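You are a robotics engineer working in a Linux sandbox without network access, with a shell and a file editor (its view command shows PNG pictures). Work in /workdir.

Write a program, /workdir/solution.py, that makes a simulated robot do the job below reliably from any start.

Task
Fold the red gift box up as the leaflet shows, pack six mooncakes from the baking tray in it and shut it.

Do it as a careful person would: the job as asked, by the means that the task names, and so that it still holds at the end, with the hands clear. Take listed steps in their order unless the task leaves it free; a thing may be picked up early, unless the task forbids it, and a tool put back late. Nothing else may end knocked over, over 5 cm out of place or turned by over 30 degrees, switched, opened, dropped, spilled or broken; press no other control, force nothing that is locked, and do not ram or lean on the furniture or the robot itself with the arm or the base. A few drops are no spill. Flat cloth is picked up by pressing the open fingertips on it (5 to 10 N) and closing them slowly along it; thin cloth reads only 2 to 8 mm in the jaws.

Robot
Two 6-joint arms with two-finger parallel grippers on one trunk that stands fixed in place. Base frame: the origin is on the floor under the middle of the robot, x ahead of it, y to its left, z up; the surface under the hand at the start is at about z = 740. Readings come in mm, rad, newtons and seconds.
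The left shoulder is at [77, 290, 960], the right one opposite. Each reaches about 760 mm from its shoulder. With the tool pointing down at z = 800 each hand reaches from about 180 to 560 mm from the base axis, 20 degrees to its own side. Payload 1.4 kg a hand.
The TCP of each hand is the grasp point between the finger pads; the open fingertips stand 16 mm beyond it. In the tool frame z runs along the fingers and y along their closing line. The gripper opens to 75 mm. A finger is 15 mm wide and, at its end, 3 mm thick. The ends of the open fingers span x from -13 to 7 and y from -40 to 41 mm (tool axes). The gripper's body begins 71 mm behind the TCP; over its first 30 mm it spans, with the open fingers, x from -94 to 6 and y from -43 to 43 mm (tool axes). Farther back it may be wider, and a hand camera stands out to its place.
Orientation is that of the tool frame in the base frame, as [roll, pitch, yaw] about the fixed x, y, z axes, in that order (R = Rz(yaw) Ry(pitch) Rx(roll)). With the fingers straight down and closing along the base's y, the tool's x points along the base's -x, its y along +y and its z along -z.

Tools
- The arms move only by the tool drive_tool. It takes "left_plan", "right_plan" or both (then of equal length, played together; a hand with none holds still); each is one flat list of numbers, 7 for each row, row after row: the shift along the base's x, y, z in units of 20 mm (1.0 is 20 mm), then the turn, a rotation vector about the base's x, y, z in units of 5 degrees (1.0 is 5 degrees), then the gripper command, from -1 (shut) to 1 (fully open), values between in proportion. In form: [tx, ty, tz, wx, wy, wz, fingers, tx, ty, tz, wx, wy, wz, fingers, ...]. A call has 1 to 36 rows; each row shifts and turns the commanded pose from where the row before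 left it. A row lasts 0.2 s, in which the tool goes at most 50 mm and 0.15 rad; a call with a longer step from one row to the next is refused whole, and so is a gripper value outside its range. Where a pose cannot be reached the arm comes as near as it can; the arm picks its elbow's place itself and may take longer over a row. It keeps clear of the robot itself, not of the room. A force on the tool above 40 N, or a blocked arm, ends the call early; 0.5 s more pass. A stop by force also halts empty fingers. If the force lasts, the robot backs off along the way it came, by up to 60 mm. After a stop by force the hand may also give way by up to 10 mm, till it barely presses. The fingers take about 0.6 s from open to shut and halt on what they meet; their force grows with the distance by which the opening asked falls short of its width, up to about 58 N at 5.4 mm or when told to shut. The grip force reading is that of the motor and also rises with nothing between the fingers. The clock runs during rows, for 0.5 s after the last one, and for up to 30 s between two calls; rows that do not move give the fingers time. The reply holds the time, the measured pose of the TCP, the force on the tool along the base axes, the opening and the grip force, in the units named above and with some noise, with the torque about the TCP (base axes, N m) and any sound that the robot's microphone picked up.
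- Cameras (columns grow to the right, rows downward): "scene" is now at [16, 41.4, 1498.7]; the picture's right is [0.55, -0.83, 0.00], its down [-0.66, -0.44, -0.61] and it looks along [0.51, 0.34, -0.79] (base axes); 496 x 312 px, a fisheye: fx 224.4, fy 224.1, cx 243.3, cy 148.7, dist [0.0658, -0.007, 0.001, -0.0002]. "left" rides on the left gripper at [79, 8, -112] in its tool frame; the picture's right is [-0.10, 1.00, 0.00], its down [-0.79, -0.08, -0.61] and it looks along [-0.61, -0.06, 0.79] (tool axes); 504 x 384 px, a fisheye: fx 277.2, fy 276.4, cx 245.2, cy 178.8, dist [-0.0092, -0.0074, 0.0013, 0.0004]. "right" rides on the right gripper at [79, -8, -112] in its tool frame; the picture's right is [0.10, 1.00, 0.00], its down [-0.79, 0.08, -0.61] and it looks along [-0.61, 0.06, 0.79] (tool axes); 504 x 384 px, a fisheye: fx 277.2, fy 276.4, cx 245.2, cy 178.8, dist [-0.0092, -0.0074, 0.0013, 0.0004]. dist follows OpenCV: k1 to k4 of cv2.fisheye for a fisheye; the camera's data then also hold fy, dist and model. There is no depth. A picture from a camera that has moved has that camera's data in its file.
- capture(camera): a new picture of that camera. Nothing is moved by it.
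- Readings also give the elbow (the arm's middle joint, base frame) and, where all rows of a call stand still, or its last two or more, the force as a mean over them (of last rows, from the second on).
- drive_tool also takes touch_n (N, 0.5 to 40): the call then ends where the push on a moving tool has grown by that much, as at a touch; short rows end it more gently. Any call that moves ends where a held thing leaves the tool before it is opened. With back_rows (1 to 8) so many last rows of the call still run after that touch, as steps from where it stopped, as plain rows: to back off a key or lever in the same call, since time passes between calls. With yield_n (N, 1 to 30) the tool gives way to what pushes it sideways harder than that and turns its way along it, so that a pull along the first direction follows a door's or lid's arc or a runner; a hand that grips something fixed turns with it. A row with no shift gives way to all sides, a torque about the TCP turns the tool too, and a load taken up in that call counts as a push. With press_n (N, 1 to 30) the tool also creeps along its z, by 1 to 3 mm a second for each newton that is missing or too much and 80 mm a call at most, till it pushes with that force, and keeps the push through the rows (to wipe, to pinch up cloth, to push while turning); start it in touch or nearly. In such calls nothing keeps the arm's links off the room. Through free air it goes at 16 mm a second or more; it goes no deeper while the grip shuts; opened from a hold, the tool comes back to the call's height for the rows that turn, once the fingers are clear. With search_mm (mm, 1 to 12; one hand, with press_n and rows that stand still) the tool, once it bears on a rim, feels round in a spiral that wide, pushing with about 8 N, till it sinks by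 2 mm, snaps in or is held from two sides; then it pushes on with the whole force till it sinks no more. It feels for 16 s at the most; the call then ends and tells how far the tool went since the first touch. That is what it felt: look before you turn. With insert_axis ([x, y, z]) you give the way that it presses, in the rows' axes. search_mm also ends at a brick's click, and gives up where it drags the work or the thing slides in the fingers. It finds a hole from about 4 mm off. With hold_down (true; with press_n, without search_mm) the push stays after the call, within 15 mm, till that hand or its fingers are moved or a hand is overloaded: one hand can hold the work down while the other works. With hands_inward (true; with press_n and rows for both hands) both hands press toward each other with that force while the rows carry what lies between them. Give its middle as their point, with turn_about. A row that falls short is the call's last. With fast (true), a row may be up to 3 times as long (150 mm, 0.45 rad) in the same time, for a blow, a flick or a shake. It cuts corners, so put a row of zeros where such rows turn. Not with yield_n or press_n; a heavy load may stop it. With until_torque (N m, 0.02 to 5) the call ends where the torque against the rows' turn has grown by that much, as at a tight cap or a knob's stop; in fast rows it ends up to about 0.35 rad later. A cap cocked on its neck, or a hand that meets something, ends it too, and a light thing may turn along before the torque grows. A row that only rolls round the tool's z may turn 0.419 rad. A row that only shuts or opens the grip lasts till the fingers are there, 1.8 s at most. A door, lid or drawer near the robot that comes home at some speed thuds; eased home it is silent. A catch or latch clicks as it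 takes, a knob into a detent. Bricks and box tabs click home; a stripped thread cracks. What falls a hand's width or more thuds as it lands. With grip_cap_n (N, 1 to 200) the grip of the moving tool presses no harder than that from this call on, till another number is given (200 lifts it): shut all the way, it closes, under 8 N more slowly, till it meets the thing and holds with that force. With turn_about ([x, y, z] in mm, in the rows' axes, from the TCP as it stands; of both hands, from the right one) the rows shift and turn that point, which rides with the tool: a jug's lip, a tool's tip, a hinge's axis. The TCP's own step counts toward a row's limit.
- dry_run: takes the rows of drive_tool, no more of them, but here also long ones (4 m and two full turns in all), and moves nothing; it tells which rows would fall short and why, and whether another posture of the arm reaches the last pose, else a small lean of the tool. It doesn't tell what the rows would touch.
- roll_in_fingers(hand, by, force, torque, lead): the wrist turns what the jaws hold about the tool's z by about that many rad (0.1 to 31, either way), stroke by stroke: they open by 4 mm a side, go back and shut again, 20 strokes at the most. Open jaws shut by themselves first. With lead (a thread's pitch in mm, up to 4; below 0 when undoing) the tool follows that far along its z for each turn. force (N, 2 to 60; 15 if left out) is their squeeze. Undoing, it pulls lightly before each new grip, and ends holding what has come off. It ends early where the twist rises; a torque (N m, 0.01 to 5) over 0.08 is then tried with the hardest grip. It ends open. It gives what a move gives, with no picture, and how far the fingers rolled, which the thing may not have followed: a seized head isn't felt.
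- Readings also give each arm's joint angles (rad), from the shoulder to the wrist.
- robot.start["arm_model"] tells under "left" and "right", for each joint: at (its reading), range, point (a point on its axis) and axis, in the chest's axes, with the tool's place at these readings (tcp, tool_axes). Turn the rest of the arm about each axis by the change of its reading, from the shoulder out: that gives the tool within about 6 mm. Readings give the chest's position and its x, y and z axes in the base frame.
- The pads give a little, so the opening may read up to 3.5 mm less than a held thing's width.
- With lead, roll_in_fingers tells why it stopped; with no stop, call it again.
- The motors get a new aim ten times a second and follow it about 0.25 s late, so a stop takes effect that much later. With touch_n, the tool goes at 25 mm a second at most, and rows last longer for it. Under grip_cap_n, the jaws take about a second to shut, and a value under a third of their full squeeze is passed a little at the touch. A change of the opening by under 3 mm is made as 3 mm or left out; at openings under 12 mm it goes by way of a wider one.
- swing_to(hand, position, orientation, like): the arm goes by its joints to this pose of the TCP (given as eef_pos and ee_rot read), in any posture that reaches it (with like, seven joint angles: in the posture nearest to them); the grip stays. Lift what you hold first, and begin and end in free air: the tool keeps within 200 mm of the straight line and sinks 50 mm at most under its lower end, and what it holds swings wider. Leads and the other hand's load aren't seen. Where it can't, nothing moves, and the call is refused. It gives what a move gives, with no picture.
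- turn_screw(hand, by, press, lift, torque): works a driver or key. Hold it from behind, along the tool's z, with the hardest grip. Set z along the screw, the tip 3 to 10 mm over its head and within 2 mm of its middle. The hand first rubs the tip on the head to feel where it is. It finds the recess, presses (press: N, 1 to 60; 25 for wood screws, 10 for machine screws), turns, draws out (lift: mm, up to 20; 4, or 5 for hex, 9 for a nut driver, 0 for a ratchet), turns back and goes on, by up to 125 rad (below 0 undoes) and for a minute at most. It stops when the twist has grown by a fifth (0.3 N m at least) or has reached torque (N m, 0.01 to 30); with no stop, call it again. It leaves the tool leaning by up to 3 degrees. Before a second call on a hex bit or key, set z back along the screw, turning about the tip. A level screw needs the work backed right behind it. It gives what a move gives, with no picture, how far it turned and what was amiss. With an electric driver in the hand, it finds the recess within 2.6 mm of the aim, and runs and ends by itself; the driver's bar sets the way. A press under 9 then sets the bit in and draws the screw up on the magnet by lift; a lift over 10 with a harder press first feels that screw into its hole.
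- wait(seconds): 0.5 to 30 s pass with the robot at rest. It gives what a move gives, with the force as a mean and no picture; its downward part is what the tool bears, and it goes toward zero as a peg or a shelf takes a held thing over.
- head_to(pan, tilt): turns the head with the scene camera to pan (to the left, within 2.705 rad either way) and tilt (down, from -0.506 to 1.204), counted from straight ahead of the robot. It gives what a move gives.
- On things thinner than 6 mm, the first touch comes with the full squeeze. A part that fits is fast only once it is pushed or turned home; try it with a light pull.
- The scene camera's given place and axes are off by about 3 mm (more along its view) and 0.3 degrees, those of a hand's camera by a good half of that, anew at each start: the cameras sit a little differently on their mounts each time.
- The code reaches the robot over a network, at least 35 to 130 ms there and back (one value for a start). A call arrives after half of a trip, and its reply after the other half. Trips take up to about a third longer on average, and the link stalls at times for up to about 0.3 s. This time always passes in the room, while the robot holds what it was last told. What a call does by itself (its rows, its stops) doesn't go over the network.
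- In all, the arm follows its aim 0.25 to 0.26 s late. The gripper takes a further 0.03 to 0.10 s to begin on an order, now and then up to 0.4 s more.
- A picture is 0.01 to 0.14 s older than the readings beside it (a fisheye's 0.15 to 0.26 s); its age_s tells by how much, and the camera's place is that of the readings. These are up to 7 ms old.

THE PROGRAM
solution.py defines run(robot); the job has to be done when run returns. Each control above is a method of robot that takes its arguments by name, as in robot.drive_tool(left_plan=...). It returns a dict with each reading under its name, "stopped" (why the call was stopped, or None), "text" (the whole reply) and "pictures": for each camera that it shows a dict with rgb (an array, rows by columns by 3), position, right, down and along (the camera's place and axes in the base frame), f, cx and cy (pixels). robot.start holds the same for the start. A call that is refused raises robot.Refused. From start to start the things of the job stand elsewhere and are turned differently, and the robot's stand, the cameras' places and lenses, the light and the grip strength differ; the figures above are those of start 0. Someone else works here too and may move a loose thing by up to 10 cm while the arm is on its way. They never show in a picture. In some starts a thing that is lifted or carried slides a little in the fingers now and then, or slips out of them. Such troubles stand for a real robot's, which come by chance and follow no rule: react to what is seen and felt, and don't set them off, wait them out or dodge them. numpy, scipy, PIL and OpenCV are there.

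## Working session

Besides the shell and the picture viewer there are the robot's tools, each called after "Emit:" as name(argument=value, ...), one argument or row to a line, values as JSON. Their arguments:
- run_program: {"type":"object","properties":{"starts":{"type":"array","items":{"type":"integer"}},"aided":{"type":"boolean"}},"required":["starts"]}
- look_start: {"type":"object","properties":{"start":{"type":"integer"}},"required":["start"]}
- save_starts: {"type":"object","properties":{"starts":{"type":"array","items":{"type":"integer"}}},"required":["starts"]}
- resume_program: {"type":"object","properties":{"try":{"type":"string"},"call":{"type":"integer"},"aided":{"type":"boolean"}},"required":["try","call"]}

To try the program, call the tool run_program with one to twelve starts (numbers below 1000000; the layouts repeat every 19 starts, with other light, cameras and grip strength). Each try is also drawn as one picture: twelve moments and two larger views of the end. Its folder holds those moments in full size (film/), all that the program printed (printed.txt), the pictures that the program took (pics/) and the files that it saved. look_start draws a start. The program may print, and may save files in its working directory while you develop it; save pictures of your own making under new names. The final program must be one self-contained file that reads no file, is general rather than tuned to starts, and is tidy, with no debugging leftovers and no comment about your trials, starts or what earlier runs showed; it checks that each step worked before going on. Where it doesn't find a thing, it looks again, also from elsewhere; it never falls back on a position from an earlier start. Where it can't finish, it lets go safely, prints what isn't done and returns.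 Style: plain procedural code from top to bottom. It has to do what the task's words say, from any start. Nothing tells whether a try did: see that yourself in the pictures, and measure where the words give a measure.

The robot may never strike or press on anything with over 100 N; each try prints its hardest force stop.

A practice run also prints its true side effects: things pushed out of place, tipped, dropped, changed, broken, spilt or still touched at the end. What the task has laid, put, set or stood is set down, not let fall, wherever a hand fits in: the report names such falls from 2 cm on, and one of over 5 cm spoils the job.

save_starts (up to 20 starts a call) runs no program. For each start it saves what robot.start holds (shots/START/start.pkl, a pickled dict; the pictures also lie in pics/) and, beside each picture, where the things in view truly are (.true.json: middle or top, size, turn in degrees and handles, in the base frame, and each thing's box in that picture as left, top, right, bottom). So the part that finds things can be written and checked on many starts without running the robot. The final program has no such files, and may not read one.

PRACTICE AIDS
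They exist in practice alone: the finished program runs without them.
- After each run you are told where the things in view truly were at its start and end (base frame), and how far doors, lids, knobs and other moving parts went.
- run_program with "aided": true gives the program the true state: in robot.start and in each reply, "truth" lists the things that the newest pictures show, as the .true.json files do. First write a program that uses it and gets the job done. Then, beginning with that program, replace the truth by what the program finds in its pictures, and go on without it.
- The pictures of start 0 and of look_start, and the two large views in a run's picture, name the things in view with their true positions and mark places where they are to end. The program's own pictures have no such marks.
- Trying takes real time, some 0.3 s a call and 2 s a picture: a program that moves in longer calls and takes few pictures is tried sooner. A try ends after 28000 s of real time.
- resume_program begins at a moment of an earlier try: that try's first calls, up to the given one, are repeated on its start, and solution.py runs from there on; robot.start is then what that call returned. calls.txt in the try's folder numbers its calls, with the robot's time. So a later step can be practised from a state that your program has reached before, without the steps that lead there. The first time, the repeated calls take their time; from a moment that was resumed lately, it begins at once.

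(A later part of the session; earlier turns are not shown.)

```bash
cd /workdir/src; cat p6_strokes.py
```

```text
# ---------------------------------------------------------------- strokes

RESTS = {"left": pose(turn(Z, 25) @ DOWN, (280, 410, 1000)), "right": pose(turn(Z, -5) @ DOWN, (300, -320, 1000))}
SIDES = {"left": 1, "right": -1}
HELD = ("table", *PANELS)
STIFFNESS = 1.1      # N mm that it takes to fold 1 mm of crease
CREASE_LENGTHS = {"side": 147, "ear": 46, "front": 203, "top": 198, "inner": 198, "back": 203, "lid": 194, "flap": 184, "wing": 131}


def moment(crease):
    return STIFFNESS * CREASE_LENGTHS[crease.split()[-1]]


def pointing(along, closing):
    """The tool's orientation with its fingers along one direction, closing as nearly as can be along another."""
    z = unit(along)
    x = unit(np.cross(closing, z))
    return np.column_stack([x, np.cross(z, x), z])


def on_box(rot, point, place, gap, push=(0, 0, 0), **more):
    """A waypoint given in the box frame: this point of the tool is to be at that place.  rot may be an array of them."""
    box, tool = box_pose(), np.tile(np.eye(4), (*rot.shape[:-2], 1, 1))
    tool[..., :3, :3], tool[..., :3, 3] = rot, place - rot @ point
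    return step_to(box @ tool, gap, np.array(push, float) @ box[:3, :3].T, **more)


def backed_off(point, by, speed=140):
    """A waypoint in free air, shifted from another."""
    return step_to(shifted(point.tool, by), point.gap, speed=speed, angles=point.angles)


def lowest_corner(rot, y):
    """The point of a fingertip's edge, this far from the tool's middle, that is nearest to the table."""
    return np.array([-6 * np.clip(8 * rot[2, 0], -1, 1), y, TIP])


def panel_at(panel, angles):
    return panel_poses({**bends(), **angles})[panel]


def lever(crease, angles, place):
    """How a place of the box moves as a crease bends, in mm for each rad."""
    frame = panel_at(crease, angles)
    return np.cross(frame[:3, :3] @ PANELS[crease].axis, place - carry(frame, PANELS[crease].pivot))


def hold_path(spot, rot, force, brace, flattened):
    """Press a panel onto the table with the shut fingers, which may flatten some creases."""
    def at(z, push=(0, 0, 0), **more):
        return on_box(rot, lowest_corner(rot, 0), np.r_[spot, z], 0, push, angles=flattened, **more)
    return [at(100), at(12, speed=60 if flattened else 100), at(CARD, speed=30), at(CARD, -force * Z, speed=60), at(CARD, np.r_[brace, -force], speed=60)]


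FLOOR_SPOTS = [(u, v) for u in (-42, 0, 42) for v in (-66, 0, 66)]


def holds(force, best, brace=(0, 0), spots=FLOOR_SPOTS, **flattened):
    """Ways to hold the box down, near the best spot if there is room."""
    leans = [(0, 0)] + [(lean, way) for lean in (14, 28, 40) for way in range(0, 360, 45)]
    return [(np.hypot(u - best[0], v - best[1]) / 12 + (lean / 12) ** 2,
             partial(hold_path, (u, v), turn(turn(Z, way)[0], lean) @ turn(Z, spin) @ DOWN, force, brace, flattened))
            for u, v in spots for lean, way in leans for spin in range(0, 360, 45)]


def in_wall(wall, spot):
    """The middle of an upright wall's thickness at a spot of the blank.  The front wall is double."""
    return carry(panel_at(wall, {wall: 90}), np.r_[spot, CARD / 2 + 3.5 * (wall == "front")])


def wall_grips(walls, pitches):
    """Ways to pinch one of these upright walls from above: cost, wall, spot and the tool's orientation."""
    grips = []
    for wall in walls:
        s = SIDES.get(wall.split()[0], 0)
        spots, across = ([(u, s * 118) for u in (-35, -10, 15, 35)], Y) if s else ([(-94, v) for v in (-60, -20, 20, 60)], X)
        grips += [((pitch / 18) ** 2, wall, spot, turn(across, pitch) @ pointing(-Z, flip * across)) for spot in spots for pitch in pitches for flip in (1, -1)]
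    return grips


def standing_walls():
    angles = bends()
    return [name + " side" for name in SIDES if angles[name + " side"] > 60] + ["front"] * int(angles["front"] > 78)


def clamp_path(wall, spot, rot, force):
    """Pinch a standing wall, which sets it upright, and press the box onto the table by it."""
    place = in_wall(wall, spot)

    def at(gap, back=0, push=(0, 0, 0), **more):
        return on_box(rot, (TIP + back) * Z, place, gap, push, **more)
    return [at(50, 85), at(50, speed=70, then=squeeze), at(0), at(0, 0, -force * Z, speed=60, angles={wall: 90})]


def clamps(force):
    """Ways to hold the box by a wall; best by one that leans outward."""
    return [(cost + np.clip(bends()[wall] - 74, 0, 10), partial(clamp_path, wall, spot, rot, force))
            for cost, wall, spot, rot in wall_grips(standing_walls(), range(-36, 37, 12))]


def lift_path(crease, panel, rim, inward, rot, grip, top):
    """Start a crease: the pad of one finger slides along the table against a panel's cut edge and takes it up by
    friction.  If the panel does not hang on the crease, the whole blank tilts up about it."""
    gap, down, hinge = 34, -6 * Z, PANELS[crease]
    sense = 1 if panel in with_children(crease) else -1
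    pad = lowest_corner(rot, -np.sign(rot[:, 1] @ inward) * gap / 2)
    rim = carry(panel_at(panel, {}), np.r_[rim, 0]) * (1, 1, 0)
    pull = 1.8 * moment(crease) / np.linalg.norm(lever(crease, {}, rim))

    def at(place, push=(0, 0, 0), along=0, **more):
        return on_box(turn(hinge.axis, sense * along) @ rot, pad, place, gap, push, **more)

    def raised(angle, share):
        bend = about(hinge.pivot, hinge.axis, sense * angle)
        changes = tipped(crease, angle) if sense < 0 else {crease: angle}
        push = grip * bend[:3, :3] @ inward + share * pull * bend[:3, 2]
        return at(carry(bend, rim), push, 0.85 * max(angle - 8, 0), speed=40 + 1.5 * angle, angles=changes)
    outside, rest = rim - 6 * inward, 0.5 * (top - 20)
    path = [at(outside + 70 * Z), at(outside + 9 * Z, speed=100), at(outside - Z, speed=25),
            at(outside, down, speed=40, then=partial(rests_on, level=0)),
            at(rim, down + 3 * inward, speed=25), at(rim, down + (grip + 1) * inward, speed=40)]
    path += [raised(angle, min(angle / 10, 1)) for angle in (0, 3, 8, 16, 24, 32, top)]
    path[-1].then = partial(keep_still, seconds=1)
    path += [raised(angle, 0) for angle in np.linspace(top, rest, 4)[1:]]
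    loose = backed_off(path[-1], -14 * box_pose()[:3, :3] @ inward, 40)
    return path + [loose, backed_off(loose, 60 * Z)]


def lifts(crease, rims, grip, top):
    """Ways to start a crease, at any of these places: cost, panel, place on its rim, and the direction onto it."""
    return [(cost + (pitch / 14) ** 2,
             partial(lift_path, crease, panel, rim, inward, turn(np.cross(inward, Z), 11) @ turn(inward, pitch) @ pointing(-Z, flip * inward), grip, top))
            for cost, panel, rim, inward in rims for pitch in range(-40, 41, 10) for flip in (1, -1)]


def tipped(crease, angle, raised=0):
    """What changes when the box tips up about a crease whose panel stays on the table."""
    hinge = PANELS[crease]
    middle = carry(box_pose() @ about(hinge.pivot, hinge.axis, -angle), np.zeros(3)) + raised * Z
    return {crease: angle, **dict(zip(("roll", "pitch", "x", "y", "z"), (*(-angle * hinge.axis[:2]), *middle)))}


def tilt_path(crease, wall, spot, rot, top):
    """Start a crease with the table's help: pinch a side wall hard and tip the box up about the crease."""
    hinge, place = PANELS[crease], in_wall(wall, spot)

    def at(angle, gap, back=0, **more):
        bend, raised = about(hinge.pivot, hinge.axis, -angle), min(angle / 4, 5)
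        changes = {**tipped(crease, angle, raised), wall: 90}
        return on_box(bend[:3, :3] @ rot, (TIP + back) * Z, carry(bend, place) + raised * Z, gap, angles=changes, **more)
    path = [at(0, 44, 90), at(0, 44, speed=70, then=squeeze)]
    path += [at(angle, 0, speed=70) for angle in np.linspace(0, top, 6)[1:]]
    path[-1].then = partial(keep_still, seconds=3)
    path += [at(angle, 0, speed=70) for angle in np.linspace(top, 0, 5)[1:]]
    path += [at(0, 44), at(0, 44, 75)]
    path[-1].angles = {crease: 0.55 * (top - 20)}
    return path


def contact(crease, panel, angles, rim, inward, rot, overlap, finger=0):
    """Where a fingertip must be to bear on a panel's outer face, reaching over a place of its rim, and the force that
    folds the crease from there.  A finger that stands steeper than the panel bears on the rim with its flank."""
    def part(vectors, direction, least):
        return np.maximum(vectors @ direction, least)[..., None]
    frame = panel_at(panel, angles)
    edge, normal, across, along = carry(frame, np.r_[rim, 0]), frame[:3, 2], frame[:3, :3] @ inward, rot[..., 2]
    steep = part(along, -normal, 0)
    way = np.where(steep, along, across)
    tip = edge + way * np.minimum(overlap / np.hypot(steep, part(way, across, 0.4)), (edge[2] - 1.5) / part(way, -Z, 0.01))
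    press = unit(normal * part(along, across, 0.05) + across * steep)
    used = FINGER * finger >= abs(finger) if finger else FINGER != 0
    points = (HAND_CENTRES[used] - TIP * Z) @ np.swapaxes(rot, -1, -2) + (tip - edge)[..., None, :]
    depths = [(points @ d + HAND_RADII[used]) / part(press, d, 0.01) for d in (normal, across)]
    tip = tip - press * np.minimum(*depths).max(-1, keepdims=True)
    push = unit(press + 0.35 * normal)
    arm = (lever(crease, angles, np.where(steep, edge, tip)) * push).sum(-1, keepdims=True)
    return tip, push * np.minimum(moment(crease) / np.maximum(arm, 1), 9)


def overhang(rot, normal):
    """By how much the shut fingers, 29 mm up, stand out beyond their tips in a direction."""
    reach = (normal @ rot) @ HAND_CENTRES.T + HAND_RADII
    return reach[..., HAND_CENTRES[:, 2] == -13].max(-1) - reach[..., HAND_CENTRES[:, 2] == 15].max(-1)


def sweep_path(crease, rim, inward, pushes, by_tip, fixed, rots):
    """Fold a crease by pushing its panel with the shut fingers, then let it spring back.  Each push is given by how far
    the fingers reach over the rim, the angles that it goes to and springs back to, its number of steps, and the seconds
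    that it is held.  Each waypoint has its own orientation.  by_tip asks that the fingers' flanks stay off the rim."""
    rots, start, path = iter(rots), bends()[crease], []

    def at(angle, share=1, away=0, up=0, **more):
        rot, angles = next(rots), {**fixed, crease: angle}
        tip, push = contact(crease, crease, angles, rim, inward, rot, overlap)
        tip = tip - away * unit(push * (1, 1, 0.2))
        tip[..., 2] = np.maximum(tip[..., 2], 1 + 6 * abs(rot[..., 2, 0])) + up
        normal = panel_at(crease, angles)[:3, 2]
        askew = np.degrees(np.arccos(np.clip(unit(push) @ normal, -1, 1)))
        cost = np.max(share) * (np.maximum(overhang(rot, normal) + 3, 0) / 1.8 if by_tip else askew / 10) ** 2
        return on_box(rot, TIP * Z, tip, 0, share * push, angles=angles, cost=cost, **more)
    for overlap, top, rest, steps, seconds in pushes:
        path += [at(start, 0, 13, up, speed=140) for up in (80, 45, 10) if not path]
        path += [at(start, 0, 13, speed=40, then=got_there), at(start, np.array([0.5, 0.5, 0]), speed=40)]
        path += [at(angle, speed=70, guessed=True) for angle in np.linspace(start, top, steps + 1)[1:]]
        path += [at(top, guessed=True, then=partial(keep_still, seconds=seconds))] if seconds else []
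        path += [at(angle, 0, speed=90) for angle in np.linspace(top, rest, steps // 2 + 1)[1:-1]] + [at(rest, 0, 13, speed=90)]
        start = rest
    return path + [at(start, 0, 13, up, speed=140) for up in (35, 70)]


def keep_still(hand, seconds):
    if seconds:
        act("wait", seconds=seconds)
        log('wait', tstr())  #D


LOCKED = {"front": 90, "top": 84, "inner": 96, "left side": 90, "right side": 90, "left front ear": 90, "right front ear": 90}


def lock_path(v, rot, start):
    """Raise the front wall and roll its inner wall over the ears with the leading finger.  The other finger comes to
    stand just behind the wall.  Then press the double wall home."""
    finger, (front, top, inner) = np.sign(rot[0, 1]), start

    def at(front, top, inner, share=1, away=0, overlap=19, **more):
        angles, fold = {"front": front, "top": top, "inner": inner}, top + inner
        crease = "front" if front < 90 or fold < start[1] + start[2] + 1 else "top" if top < 90 or inner <= start[2] else "inner"
        tip, push = contact(crease, "inner", angles, (-179, v), X, rot, np.interp(front, (25, 70), (24, overlap)), finger)
        tip = tip - away * unit(push)
        gap = np.interp(fold, (15, 75), (14, 62)) if crease != "inner" else min(tip[0] + 78 + np.interp(fold, (90, 120), (22, 10)), 62)
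        push = push * (crease != "inner", 1, 1)
        return on_box(rot, np.array([0, finger * gap / 2, TIP]), tip, gap, share * push, angles=angles, speed=60, **more)

    def down(overlap, share=1):
        return [at(90, 90, angle, share, overlap=overlap, guessed=True) for angle in (inner + 15, inner + 30)]

    def roll_on(hand):
        """Ears that were pushed inward may lie under the inner wall: ease off so that they spring back, and press anew."""
        for overlap in (15, 11):
            if tip_in_box(hand)[2] > 40:
                follow(hand, [at(90, 50, inner, 0, overlap=overlap), at(90, 70, inner, 0.5, overlap=overlap),
                              at(90, 90, inner, overlap=overlap, guessed=True), *down(overlap, 1.4)])
        return bool(tip_in_box(hand)[2] < 40) and set_opening(hand, 27)
    first = at(*start, 0, 14)
    path = [backed_off(first, -60 * first.tool[:3, 2]), first, at(*start, 0.4)]
    path += [at(angle, top, inner, guessed=True) for angle in np.linspace(front, 90, int(abs(90 - front) / 16) + 2)[1:]]
    path += [at(90, angle, inner, guessed=True) for angle in range(15, 91, 15) if angle > top + 5] + down(19)
    path[-1].then = roll_on
    path += [on_box(rot, TIP * Z, np.array([-66.5, v, z]), 27, -11 * Z, 40, {**LOCKED, "inner": 60}) for z in (30, 10)]
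    path[-1].then = squeeze_home
    return path + press_path(v, rot)[2:]


def press_path(v, rot):
    """Squeeze the double wall so that its tabs stand over their slots, and press on its top so that they click."""
    def at(z, gap, down=0, **more):
        return on_box(rot, TIP * Z, np.array([-73, v, z]), gap, -down * Z, angles=LOCKED, **more)
    path = [at(100, 40), at(10, 40, speed=60, then=squeeze_home), at(10, 26, speed=40), at(68, 26, then=partial(set_opening, gap=4))]
    return path + [at(54, 4, speed=30), at(54, 4, 20, speed=50, then=partial(keep_still, seconds=0.5)), at(54, 4), at(85, 4)]


def squeeze_home(hand):
    """Squeeze the double wall until its two layers meet; between squeezes the fingers slide deeper."""
    goal, last = S.goal[hand], np.inf
    for more in (3, 6, 9, 9):
        if not squeeze(hand):
            return False
        gap = S.now[hand + "_finger_gap"]
        if gap < 10.5 or 13.5 > gap > last - 0.7:
            box_may_have_moved(5)
            learn(lambda: tip_in_box(hand)[0] + 73, 1.5)
            return set_opening(hand, 22)
        last = gap
        if not (set_opening(hand, gap + 9) and go(hand, step_to(goal.tool, push=goal.push - more * Z))):
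            return False
    return False


def set_opening(hand, gap):
    return send({hand: [(S.aim[hand], gap)] * 3}, grip_cap_n=200)


def squeeze(hand, force=200):
    """Shut the fingers with this force where the hand is."""
    return send({hand: [(S.aim[hand], 0)] * 7}, grip_cap_n=force)


def twist_path(crease, panel, spot, rot, course, hold, opening, slip=0):
    """Pinch a panel at a spot and carry it through a course of a crease's angles, then back to where it will rest.
    rot is the tool's orientation as it would be on the flat blank.  With slip, the pinch is light, and the panel makes
    that share of its turn between the fingers."""
    grasp, rest = pose(rot, np.r_[spot, CARD / 2] - TIP * rot[:, 2]), max(0.55 * (course[-1] - 12), bends()[crease])
    axis = (box_pose() @ panel_at(crease, {}))[:3, :3] @ PANELS[crease].axis

    def at(angle, gap, back=0, **more):
        tool = nudged(box_pose() @ panel_at(panel, {crease: angle}) @ grasp, np.r_[0, 0, 0, -slip * (angle - course[0]) * axis])
        return step_to(shifted(tool, -back * tool[:3, 2]), gap, angles={crease: angle}, **more)
    path = [at(course[0], opening, 70), at(course[0], opening, speed=70, then=partial(squeeze, force=9 if slip else 200))]
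    path += [at(angle, 0) for angle in course[1:]]
    path[-1].then = partial(keep_still, seconds=hold)
    return path + [at(angle, 0) for angle in np.linspace(course[-1], rest, 6)[1:]] + [at(rest, 30), at(rest, 30, 60)]


def at_place(place):
    """The changes that put the box at an x, y and yaw."""
    return dict(zip(("x", "y", "yaw"), place))


def on_the_way(target, share):
    return at_place(box_place() * (1 - share) + share * np.array(target))


def drag_path(rot, way):
    """Slide the flat blank along a way, with both open fingertips pressing on its floor.  They slip as they go."""
    start = box_pose() @ pose(rot, CARD * Z - rot @ lowest_corner(rot, 0))
    friction = 3.5 * unit(way)

    def at(share, up=0, push=(0, 0, 0), **more):
        changes = on_the_way(box_place() + way, share)
        return step_to(shifted(start, (1.4 * share - 0.2) * way + up * Z), 70, push, angles=changes, **more)
    path = [at(0, 95), at(0, 10), at(0, speed=30), at(0, 0, -9 * Z, speed=60)]
    path += [at(share, 0, friction - 9 * Z, speed=60) for share in (0.25, 0.5, 0.75, 1)]
    return path + [at(1, 0, -9 * Z), at(1, speed=60), at(1, 20, speed=60), at(1, 95)]


BLANK_MIDDLE, BLANK_RADIUS = 55 * X, 145


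def shoved(rim, inward, angle):
    """How the flat blank moves as a push on its rim turns it: about a point beyond its middle."""
    return about(BLANK_MIDDLE + BLANK_RADIUS ** 2 / np.cross(rim - BLANK_MIDDLE, inward)[2] * np.cross(Z, inward), Z, angle)


def shoved_place(rim, inward, angle):
    return np.r_[(box_pose() @ shoved(rim, inward, angle))[:2, 3], box_place()[2] + angle]


def shove_path(rim, inward, rot, angle):
    """Turn the flat blank: the shut fingers slide along the table and push its cut edge."""
    def at(share, away=2, up=0, down=0, along=0, **more):
        motion = shoved(rim, inward, share * angle)
        return on_box(motion[:3, :3] @ rot, lowest_corner(rot, 0), carry(motion, rim - away * inward) + up * Z, 0,
                      along * motion[:3, :3] @ inward - down * Z, angles=at_place(shoved_place(rim, inward, share * angle)), **more)
    path = [at(0, 9, 80), at(0, 9, 9, speed=100), at(0, 9, -1, speed=25), at(0, 9, down=5, speed=40)]
    path += [at(share, down=5, along=3, speed=50) for share in np.linspace(0, 1, 5)]
    return path + [at(1, down=5), at(1, 3, speed=60), at(1, 9, 10, speed=60), at(1, 9, 80)]


def shift_path(wall, spot, rot, target):
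    """Slide the box to another pose (x, y, yaw), pinching a standing wall at this spot; rot is the tool's in the wall's frame."""
    grasp = panel_at(wall, {}) @ pose(rot, np.r_[spot, CARD / 2] - TIP * rot[:, 2])

    def at(share, gap, back=0, **more):
        changes = on_the_way(target, share)
        return step_to(box_pose(shape_with(changes)[BOX]) @ grasp @ pose(place=-back * Z), gap, angles=changes, **more)
    path = [at(0, 44, 90), at(0, 44, speed=70, then=partial(squeeze, force=15))]
    return path + [at(share, 0, speed=60) for share in (0.25, 0.5, 0.75, 1)] + [at(1, 44), at(1, 44, 80)]


CAKE_GRIP, CAKE_GIVE = 4.8, 0.58      # N to hold a cake with, and mm that it gives for each N
SLOTS, WAYSIDE = [(-32, 60), (28, 60), (-32, -60), (28, 0), (28, -60), (-32, 0)], (18, 0)


def over_cake(rot, foot, gap, up=0, **more):
    """A waypoint with the fingers round a cake that stands on this point (base frame), or so far above that."""
    tool = np.tile(np.eye(4), (*rot.shape[:-2], 1, 1))
    tool[..., :3, :3], tool[..., :3, 3] = rot, foot + (15 + up) * Z - 10 * rot[..., 2]
    return step_to(tool, gap, **more)


def cake_path(name, slot, first, second):
    """Take a cake with the first orientation and set it into a slot of the box with the second."""
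    start, end = S.cakes[name], carry(box_pose(), (*slot, CARD))
    swing, way, carried = to_rotvec(second @ first.T), np.linalg.norm(end - start), partial(over_cake, gap=None, held=CAKE_WIDTH)
    path = [over_cake(first, start, 72, 75), over_cake(first, start, 66, 32, speed=80, then=settle),
            over_cake(first, start, 66, speed=50, then=take_cake), carried(first, start, up=38, speed=70)]
    for t in np.linspace(0, 1, 7)[1:]:
        foot = start + t * (end - start)
        outside = np.max(np.abs(carry(inverse(box_pose()), foot)[:2]) - (80, 103))
        path.append(carried(from_rotvec(t * swing) @ first, foot, up=38 if outside > 35 + way / 6 else 64, speed=130))
    return path + [carried(second, end, up=60, then=settle), carried(second, end, up=30, speed=60), carried(second, end, up=-1, speed=35, then=release_cake),
                   over_cake(second, end, 55, 30, speed=60, held=0), over_cake(second, end, 55, 80)]


def take_cake(hand):
    """Close on a cake step by step, just so far that it is held without a dent."""
    gap = CAKE_WIDTH - 0.8 - CAKE_GIVE * CAKE_GRIP
    closed = send({hand: [(S.aim[hand], gap + 3.3 * more) for more in (4, 3, 3, 2, 2, 1, 1, 1, 0, 0, 0)]})
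    return closed and S.now[hand + "_grip_force"] > 2


def release_cake(hand):
    log('   release, off by', carry(tool_pose(hand), TIP * Z) - carry(S.goal[hand].tool, TIP * Z))  #D
    send({hand: [(S.aim[hand], 55)] * 5})


PROPPED = 63      # the lid's angle at which the back wall is propped


def handed_over(start):
    """The lid's angle at which one hand takes it from the other."""
    return max(34, start[1] + 8)


def swing_path(v, start, rots):
    """Hook the flap, and pull the back wall upright and the lid over.  The last two waypoints let go."""
    rots, (back, lid, flap) = iter(rots), start

    def at(crease, angles, share=1, away=0, up=0, **more):
        rot, angles = next(rots), dict(zip(("back", "lid", "flap"), angles))
        tip, push = contact(crease, "flap", angles, (311, v), -X, rot, 16)
        cost = (np.maximum(overhang(rot, panel_at("flap", angles)[:3, 2]) + 3, 0) / (1.8 if angles["lid"] > 25 else 7)) ** 2
        return on_box(rot, TIP * Z, tip - away * unit(push * (1, 1, 0.2)) + up * Z, 0, share * push, angles=angles, cost=cost, **more)
    path = [at("back", start, 0, 14, up, speed=speed) for up, speed in ((70, 140), (35, 140), (0, 70))]
    path += [at("back", (back + t * (90 - back), lid + 6 * t, flap + 8 * t), t, speed=70, guessed=t > 0) for t in np.linspace(0, 1, 6)]
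    path += [at("lid", (90, angle, flap + 8), speed=70, guessed=True) for angle in np.linspace(lid + 6, handed_over(start), 3)[1:]]
    return path + [at("lid", (90, handed_over(start) + 4, flap + 8), 0, up=up) for up in (22, 50)]


def tuck_path(v, rot, start):
    """Take the lid over with one finger on the flap and lower it.  With the back wall propped, after the sixth
    waypoint, that finger pushes the flap in behind the front wall while the other keeps the lid down and presses it home."""
    finger, spot, rest = -np.sign(rot[0, 1]), np.array([293, v, 0]), start[2]
    across, rising = -finger * rot[:, 1], panel_at("lid", {"back": 90, "lid": 70})
    gap = (carry(panel_at("flap", {"back": 90, "lid": 70, "flap": 110}), spot) - rising[:3, 3]) @ rising[:3, 2] / -(across @ rising[:3, 2])
    corner = lowest_corner(rot, finger * gap / 2)

    def at(lid, flap, share=1, by=(0, 0, 0), **more):
        angles = {"back": 90, "lid": lid, "flap": flap}
        place = carry(panel_at("flap", angles), spot)
        arms = [lever(name, angles, place) for name in ("lid", "flap")]
        push = np.linalg.solve([*arms, Y], [moment("lid") * (1.3 if lid <= PROPPED else 1.6), moment("flap") * min((flap - rest) / 65, 0.8), 0])
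        return on_box(rot, corner, place + by, gap, share * push, angles=angles, **more)

    def on_top(u, z, lid, down=0, **more):
        angles = {"back": 90, "lid": lid, "flap": 100 if lid < 90 else 92}
        return on_box(rot, corner * (1, -1, 1), np.array([u, v, z]), gap, -down * Z, angles=angles, **more)
    path = [at(handed_over(start), rest + 8, 0, (0, 0, up), speed=speed) for up, speed in ((55, 140), (15, 90))]
    path += [at(lid, rest + 8, speed=60, guessed=True) for lid in np.linspace(handed_over(start) + 4, PROPPED, 4)]
    path += [at(lid, flap, speed=70, guessed=True) for lid, flap in ((64, 108), (68, 118), (73, 118), (78, 116))]
    return path + [on_top(-58, 76, 80, 3, speed=40), on_top(-58, 52, 90, 4, speed=40),
                   on_top(-58, 52, 90, 7, speed=40, then=partial(keep_still, seconds=4)), on_top(-58, 52, 90), on_top(-64, 100, 90, speed=60)]


def prop_path(v, rot, rest):
    """Stand the open fingers firmly on the table, so that their straight edges touch the back wall's top from behind."""
    rise = rot[:, 2] * 46 / rot[2, 2]
    place = np.array([78.5 - rise[0], v - rise[1], 30 * abs(rot[2, 1])])

    def at(back, z, push=(0, 0, 0), **more):
        return on_box(rot, np.array([6, 0, TIP]), place + (back, 0, z), 60, push, angles={"back": 90, "lid": PROPPED, "flap": rest + 8}, **more)
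    return [at(30, 75), at(12, 25), at(4, 10, speed=60), at(-2, 4, speed=30), at(-2, 0, speed=30), at(-2, 0, -18 * Z, speed=60)]


def props(v, rest):
    """Ways to prop the back wall."""
    return [(abs(aside) / 6 + (lean / 6) ** 2 + (roll / 6) ** 2, partial(prop_path, v + aside, turn(Y, -lean) @ turn(X, roll) @ DOWN, rest))
            for aside in (0, -15, 15) for lean in (2, 8, 14) for roll in (0, -10, 10, -20, 20)]
```

```bash
cd /workdir/src; cat p7_steps.py
```

```text
# ---------------------------------------------------------------- making a stroke

def go_to_rest(hand):
    if np.linalg.norm(difference(tool_pose(hand), RESTS[hand])) > 25:
        travel(hand, RESTS[hand], 75)


def retreat(hand):
    """Let go, draw the fingers back and take the hand to its rest."""
    tool = tool_pose(hand)
    if S.now[hand + "_grip_force"] > 2 and S.now[hand + "_finger_gap"] > 1.5:
        set_opening(hand, min(S.now[hand + "_finger_gap"] + 12, 75))
    if room_from_things(arm_now(hand)[0], {}, ())[0] < 30:
        go(hand, step_to(tool, speed=60), step_to(shifted(tool, 15 * Z - 55 * tool[:3, 2]), speed=70))
    go_to_rest(hand)


def find_box(*guesses):
    """With the hands at rest, see where the box is and how it stands; if need be, with the head turned."""
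    for pan, tilt in (GAZE, (0.7, 1.0), (0.0, 1.0), GAZE):
        gaze(pan, tilt)
        if observe(*guesses) > 0.7:
            return gaze(*GAZE)
    raise Failed("the box is not to be seen")


def gaze(pan, tilt):
    if S.gaze != (pan, tilt):
        take_reply(S.robot.head_to(pan=pan, tilt=tilt))
        S.calls += 1  #D
        S.gaze = pan, tilt


def approach(hand, stroke, looking=True):
    """Take a hand to the start of a stroke and look from there.  Returns the stroke's path as it is after the look."""
    before = box_place()
    travel(hand, stroke()[0].tool, stroke()[0].gap)
    if looking and look(hand) < 0.8:
        observe()
    if np.linalg.norm((box_place() - before) * (1, 1, 2)) > 12:
        raise Interrupted("the box has moved")
    if not allowed(hand, stroke()):
        raise Interrupted("the arm cannot follow")
    return stroke()


def must_follow(hand, path):
    if not follow(hand, path):
        raise Interrupted("a stroke was cut short")


def back_out(hand, path):
    """Take a hand back along the path by which it came."""
    go(hand, *[step_to(point.tool, point.gap, speed=80) for point in path[-2::-1]])


def carry_out(hand, stroke, hold, touched):
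    """Make a stroke while the other hand holds the box, if it takes that; take the hands away and see what came of it."""
    before, held = bends(), {}
    if hold:
        holding = approach(other(hand), hold)
        must_follow(other(hand), holding)
        held = holding[-1].angles
        expect(held, 2)
        box_may_have_moved(3)
    path = approach(hand, stroke, "back" not in held)
    changes = {name: value for name, value in path[-1].angles.items() if name not in held}
    S.guesses = [{name: before[name] for name in changes if name in CREASES}]
    done = follow(hand, path)
    expect(changes, 8)
    expect({name: before[name] for name in held}, 4)
    for name in set(touched) & set(CREASES):
        doubt(name, 3)
    box_may_have_moved(4)
    if not done:
        raise Interrupted("a stroke was cut short")
    if hold:
        back_out(other(hand), holding)
    close_up = take_picture(hand)
    go_to_rest(hand)
    go_to_rest(other(hand))
    find_box(*S.guesses)
    recognise(close_up, S.guesses)


def plan(choices, touched, hold_choices=None):
    """The cost of the best way to make a stroke, and a function that makes it."""
    cost, hand, stroke, hold = choose(choices, ("table", *touched), hold_choices)
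    return SimpleNamespace(cost=cost, act=partial(carry_out, hand, stroke, hold, touched))


# ---------------------------------------------------------------- folding

def plan_side_lift(name):
    s, far = SIDES[name], other(name) + " side"
    if far in standing_walls():
        return plan_tilt(name + " side", (50, 42))
    rims = [(abs(u) / 20, far, (u, -s * 151.2), s * Y) for u in (0, -45, 45)]
    return plan(lifts(name + " side", rims, 7 if bends()[far] < 6 else 4, 40), list(PANELS),
                holds(18, (0, 126 * s), (0, -2 * s), [(u, 126 * s) for u in (0, -35, 35)]))


def plan_side_sweep(name):
    s, crease = SIDES[name], name + " side"
    rims = [(abs(u) / 20, (u, s * 151.2), -s * Y, -s * Y) for u in (0, -45, 45)]
    return plan(sweeps(crease, crease, rims, 30, 14, course_of(crease, 155), 10, 88), with_children(crease), holds(20, (0, -66 * s), (0, 2 * s)))


def plan_ear(name, end):
    s, crease = SIDES[name], f"{name} {end} ear"
    e, top, wait = (-1, 160, 3) if end == "front" else (1, 156, 2)
    stroke = partial(sweep_path, crease, crease, (e * 123, s * 143), -s * Y, 29, course_of(crease, top), wait, 0.57 * top, True)
    return plan(steered(stroke, ("table", crease, end)), [crease, end], holds(14, (0, -66 * s)) + [(cost + 6, hold) for cost, hold in clamps(8)])


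def plan_tilt(crease, tops):
    walls = [wall for wall in standing_walls() if wall != "front"]
    return plan([(cost / 2 + (tops[0] - top) / 2, partial(tilt_path, crease, wall, spot, rot, top))
                 for top in tops for cost, wall, spot, rot in wall_grips(walls, range(-56, 57, 7))], [*walls, "floor"])


def plan_front_roll():
    course = course_of("front", 90) + [{"front": 90, "top": min(b, 90), "inner": max(b - 90, 0)} for b in range(15, 121, 15)]
    choices = [(abs(v) / 30 + (pitch / 14) ** 2 + (lean / 6) ** 2,
                partial(lock_path, v, turn(Y, -lean) @ turn(X, pitch) @ pointing(-Z, flip * X), course))
               for v in (0, -28, 28) for pitch in range(-36, 37, 12) for lean in (0, 8, -8) for flip in (1, -1)]
    return plan(choices, [*with_children("front"), "left front ear", "right front ear", "floor"], clamps(12))


def plan_wing_start(name):
    s, wing = SIDES[name], name + " wing"
    return plan([((105 - top) / 4 + ((pitch - 10) / 25) ** 2 + abs(u - 225) / 15,
                  partial(twist_path, wing, wing, (u, s * 111), turn(Z, s * pitch) @ pointing(-s * Y, flip * Z), np.linspace(45, top, 4), 1, 75))
                 for top in (105, 90, 75) for u in (210, 228) for pitch in range(-10, 51, 10) for flip in (1, -1)], with_children("back"))


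def plan_wing_sweep(name):
    s, wing = SIDES[name], name + " wing"
    stroke = partial(sweep_path, wing, wing, (200, s * 138.6), -s * Y, 14, course_of(wing, 165, back=0), 5, 98, False)
    spots = [(u, v * s) for u in (145, 185, 225) for v in (-60, -10, 40, 75)]
    return plan(steered(stroke, ("table", wing, "lid")), [wing, "lid"], holds(18, (200, -10 * s), (0, 2 * s), spots, back=0))


def plan_back():
    course = np.linspace(bends()["back"], 90, 7)
    choices = [(6 * slip + (pitch / 20) ** 2 + (225 - u) / 15,
                partial(twist_path, "back", name + " wing", (u, s * 114), turn(Z, s * pitch) @ pointing(-s * Y, flip * Z), course, 3, 44, slip))
               for name, s in SIDES.items() for u in (205, 225) for pitch in range(-30, 31, 10) for flip in (1, -1) for slip in (0.25, 0.45, 0.65)]
    return plan(choices, with_children("back"), holds(15, (0, 0)) + clamps(8))


def plan_flap():
    grips = [(pitch, v) for pitch in range(-100, 101, 10) for v in ((-68, -30, 30, 68) if abs(pitch) < 40 else (68 * np.sign(pitch),))]
    return plan([((100 - top) / 3 + start / 15,
                  partial(twist_path, "flap", "flap", (288, v), turn(Z, pitch) @ pointing(-X, flip * Z), np.linspace(start, top, 5), 0, 60 + start / 3))
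                 for top in (100, 90, 80) for start in (0, 25, 45) for pitch, v in grips for flip in (1, -1)], with_children("back"))


# ---------------------------------------------------------------- moving the box to where the arms can work

def way_cramped(target):
    return max(cramped(on_the_way(target, share)) for share in (0.35, 0.7, 1))


def remoteness(place, target):
    return np.linalg.norm(np.subtract(place, target) * (1, 1, 3))


def plan_shift(target):
    """Pinch a standing wall and slide the box to the target, or a good part of the way."""
    grips = [(wall, (u, s * 122), -s * Y) for name, s in SIDES.items() for wall in {name + " side"} & set(standing_walls()) for u in (0, -40, 40)]
    grips += [("front", (u, v), X) for v in (0, -60, 60) for u in (-98, -110) if "front" in standing_walls()]
    return plan([((pitch / 18) ** 2 + 60 * (1 - share) + (spot[0] == -110) * 3,
                  partial(shift_path, wall, spot, turn(Z, pitch) @ pointing(inward, flip * Z), tuple(on_the_way(target, share).values())))
                 for wall, spot, inward in grips for pitch in range(-45, 46, 15) for flip in (1, -1) for share in (1, 0.5)],
                [*with_children("front"), "left side", "right side"])


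def plan_slide(target):
    """Drag or shove the flat blank nearer to the target."""
    here, choices = box_place(), []
    far = remoteness(here, target)
    for share in (1, 0.5):
        way = np.r_[target[:2] - here[:2], 0] * share * min(1, 120 / far)
        cost = 50 * remoteness(here + way, target) / far + way_cramped(here + way)
        choices += [(cost + (lean / 16) ** 2, partial(drag_path, turn(Z, spin) @ turn(Y, -lean) @ DOWN, way))
                    for spin in range(0, 360, 20) for lean in range(-24, 37, 12)]
        angle = np.clip(target[2] - here[2], -25, 25) * share
        for u, v in ((-155, 97.7), (-95, 149.2), (215, 138.6), (290, 86.5)) if abs(angle) > 3 else ():
            s = np.sign(angle * (BLANK_MIDDLE[0] - u))
            rim, inward = np.array([u, s * v, 0]), -s * Y
            cost = 50 * remoteness(shoved_place(rim, inward, angle), target) / far + way_cramped(shoved_place(rim, inward, angle))
            choices += [(cost + (pitch / 16) ** 2 + (lean / 16) ** 2,
                         partial(shove_path, rim, inward, turn(X, s * lean) @ turn(inward, pitch) @ pointing(-Z, flip * inward), angle))
                        for pitch in range(-40, 41, 10) for lean in (0, 12, -12, 24, -24) for flip in (1, -1)]
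    return plan(choices, list(PANELS))


def cost_if(changes, planner):
    """What a step would cost with these changes to the box."""
    mean = S.mean
    S.mean = np.r_[shape_with(changes), mean[len(SHAPE):]]
    cost, S.mean = planner().cost, mean
    return cost


def plan_ahead(*steps):
    """The cost of the worst of several steps, each given as the changes made till then and its planner."""
    worst = 0
    for changes, planner in steps:
        worst = max(worst, cost_if(changes, planner)) if np.isfinite(worst) else worst
    return SimpleNamespace(cost=worst)


def better_place(planner, places, cost_here):
    """Near one of the places that suit a step, where the box has room and the step costs least; None to stay."""
    near = np.mgrid[-60:61:20, -60:61:20, -20:21:10].reshape(3, -1).T
    spots = np.vstack([place + near for place in places])
    odds = np.concatenate([3 * rank + np.linalg.norm(near * (1, 1, 3), axis=1) / 8 for rank in range(len(places))])
    odds += [remoteness(spot, box_place()) / 40 + cramped(at_place(spot)) + way_cramped(spot) for spot in spots]
    best, found = (cost_here - SHIFT_COST, None), 0
    for _ in range(16):
        pick = odds.argmin()
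        if odds[pick] >= best[0] or found == 3:
            break
        cost = cost_if(at_place(spots[pick]), planner)
        found += np.isfinite(cost)
        log('   place', spots[pick], round(odds[pick]), np.round(cost))  #D
        best = min(best, (cost + odds[pick], spots[pick]), key=lambda b: b[0])
        odds += 12 * np.exp(-(np.linalg.norm((spots - spots[pick]) * (1, 1, 3), axis=1) / 35) ** 2)
        odds[pick] = np.inf
    return best[1]


SHIFT_COST = 25


def make_room_for(planner, places):
    """Plan a step, after moving the box if the arms work much better elsewhere."""
    step, target = planner(), None
    for _ in range(8):
        if target is None or remoteness(target, box_place()) < 15:
            target = better_place(planner, places, step.cost)
        if target is None:
            break
        shift = plan_shift(target) if standing_walls() else plan_slide(target)
        log('MOVE', box_place(), target, step.cost, shift.cost)  #D
        if not np.isfinite(shift.cost):
            break
        shift.act()
        step = planner()
        if step.cost < SHIFT_COST + 15:
            break
    return step


def attempt(what, planner, places):
    """Make one try at a step.  Tells whether it was played to its end."""
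    log('=====', what)  #D
    S.guesses = []
    try:
        step = make_room_for(planner, places)
        if not np.isfinite(step.cost):
            raise Interrupted("no pose of the hands fits")
        step.act()
        return True
    except Interrupted as trouble:
        print(f"{what}: {trouble}")
        log('TROUBLE', trouble)  #D
        recover()
        return False


def recover():
    """After an interruption: both hands away, the upper one first, and a fresh look."""
    hands = sorted(HANDS, key=lambda hand: -tool_pose(hand)[2, 3])
    for hand in hands * 2:
        try:
            retreat(hand)
        except Interrupted:
            continue
    box_may_have_moved(6)
    find_box(*S.guesses)


def until(what, done, tries=5):
    """Count the tries at a step until it is seen to be done."""
    for S.setbacks in range(tries):
        if done():
            return checkpoint(what)  #D
            return
        yield S.setbacks
    if not done():
        raise Failed(what)
```

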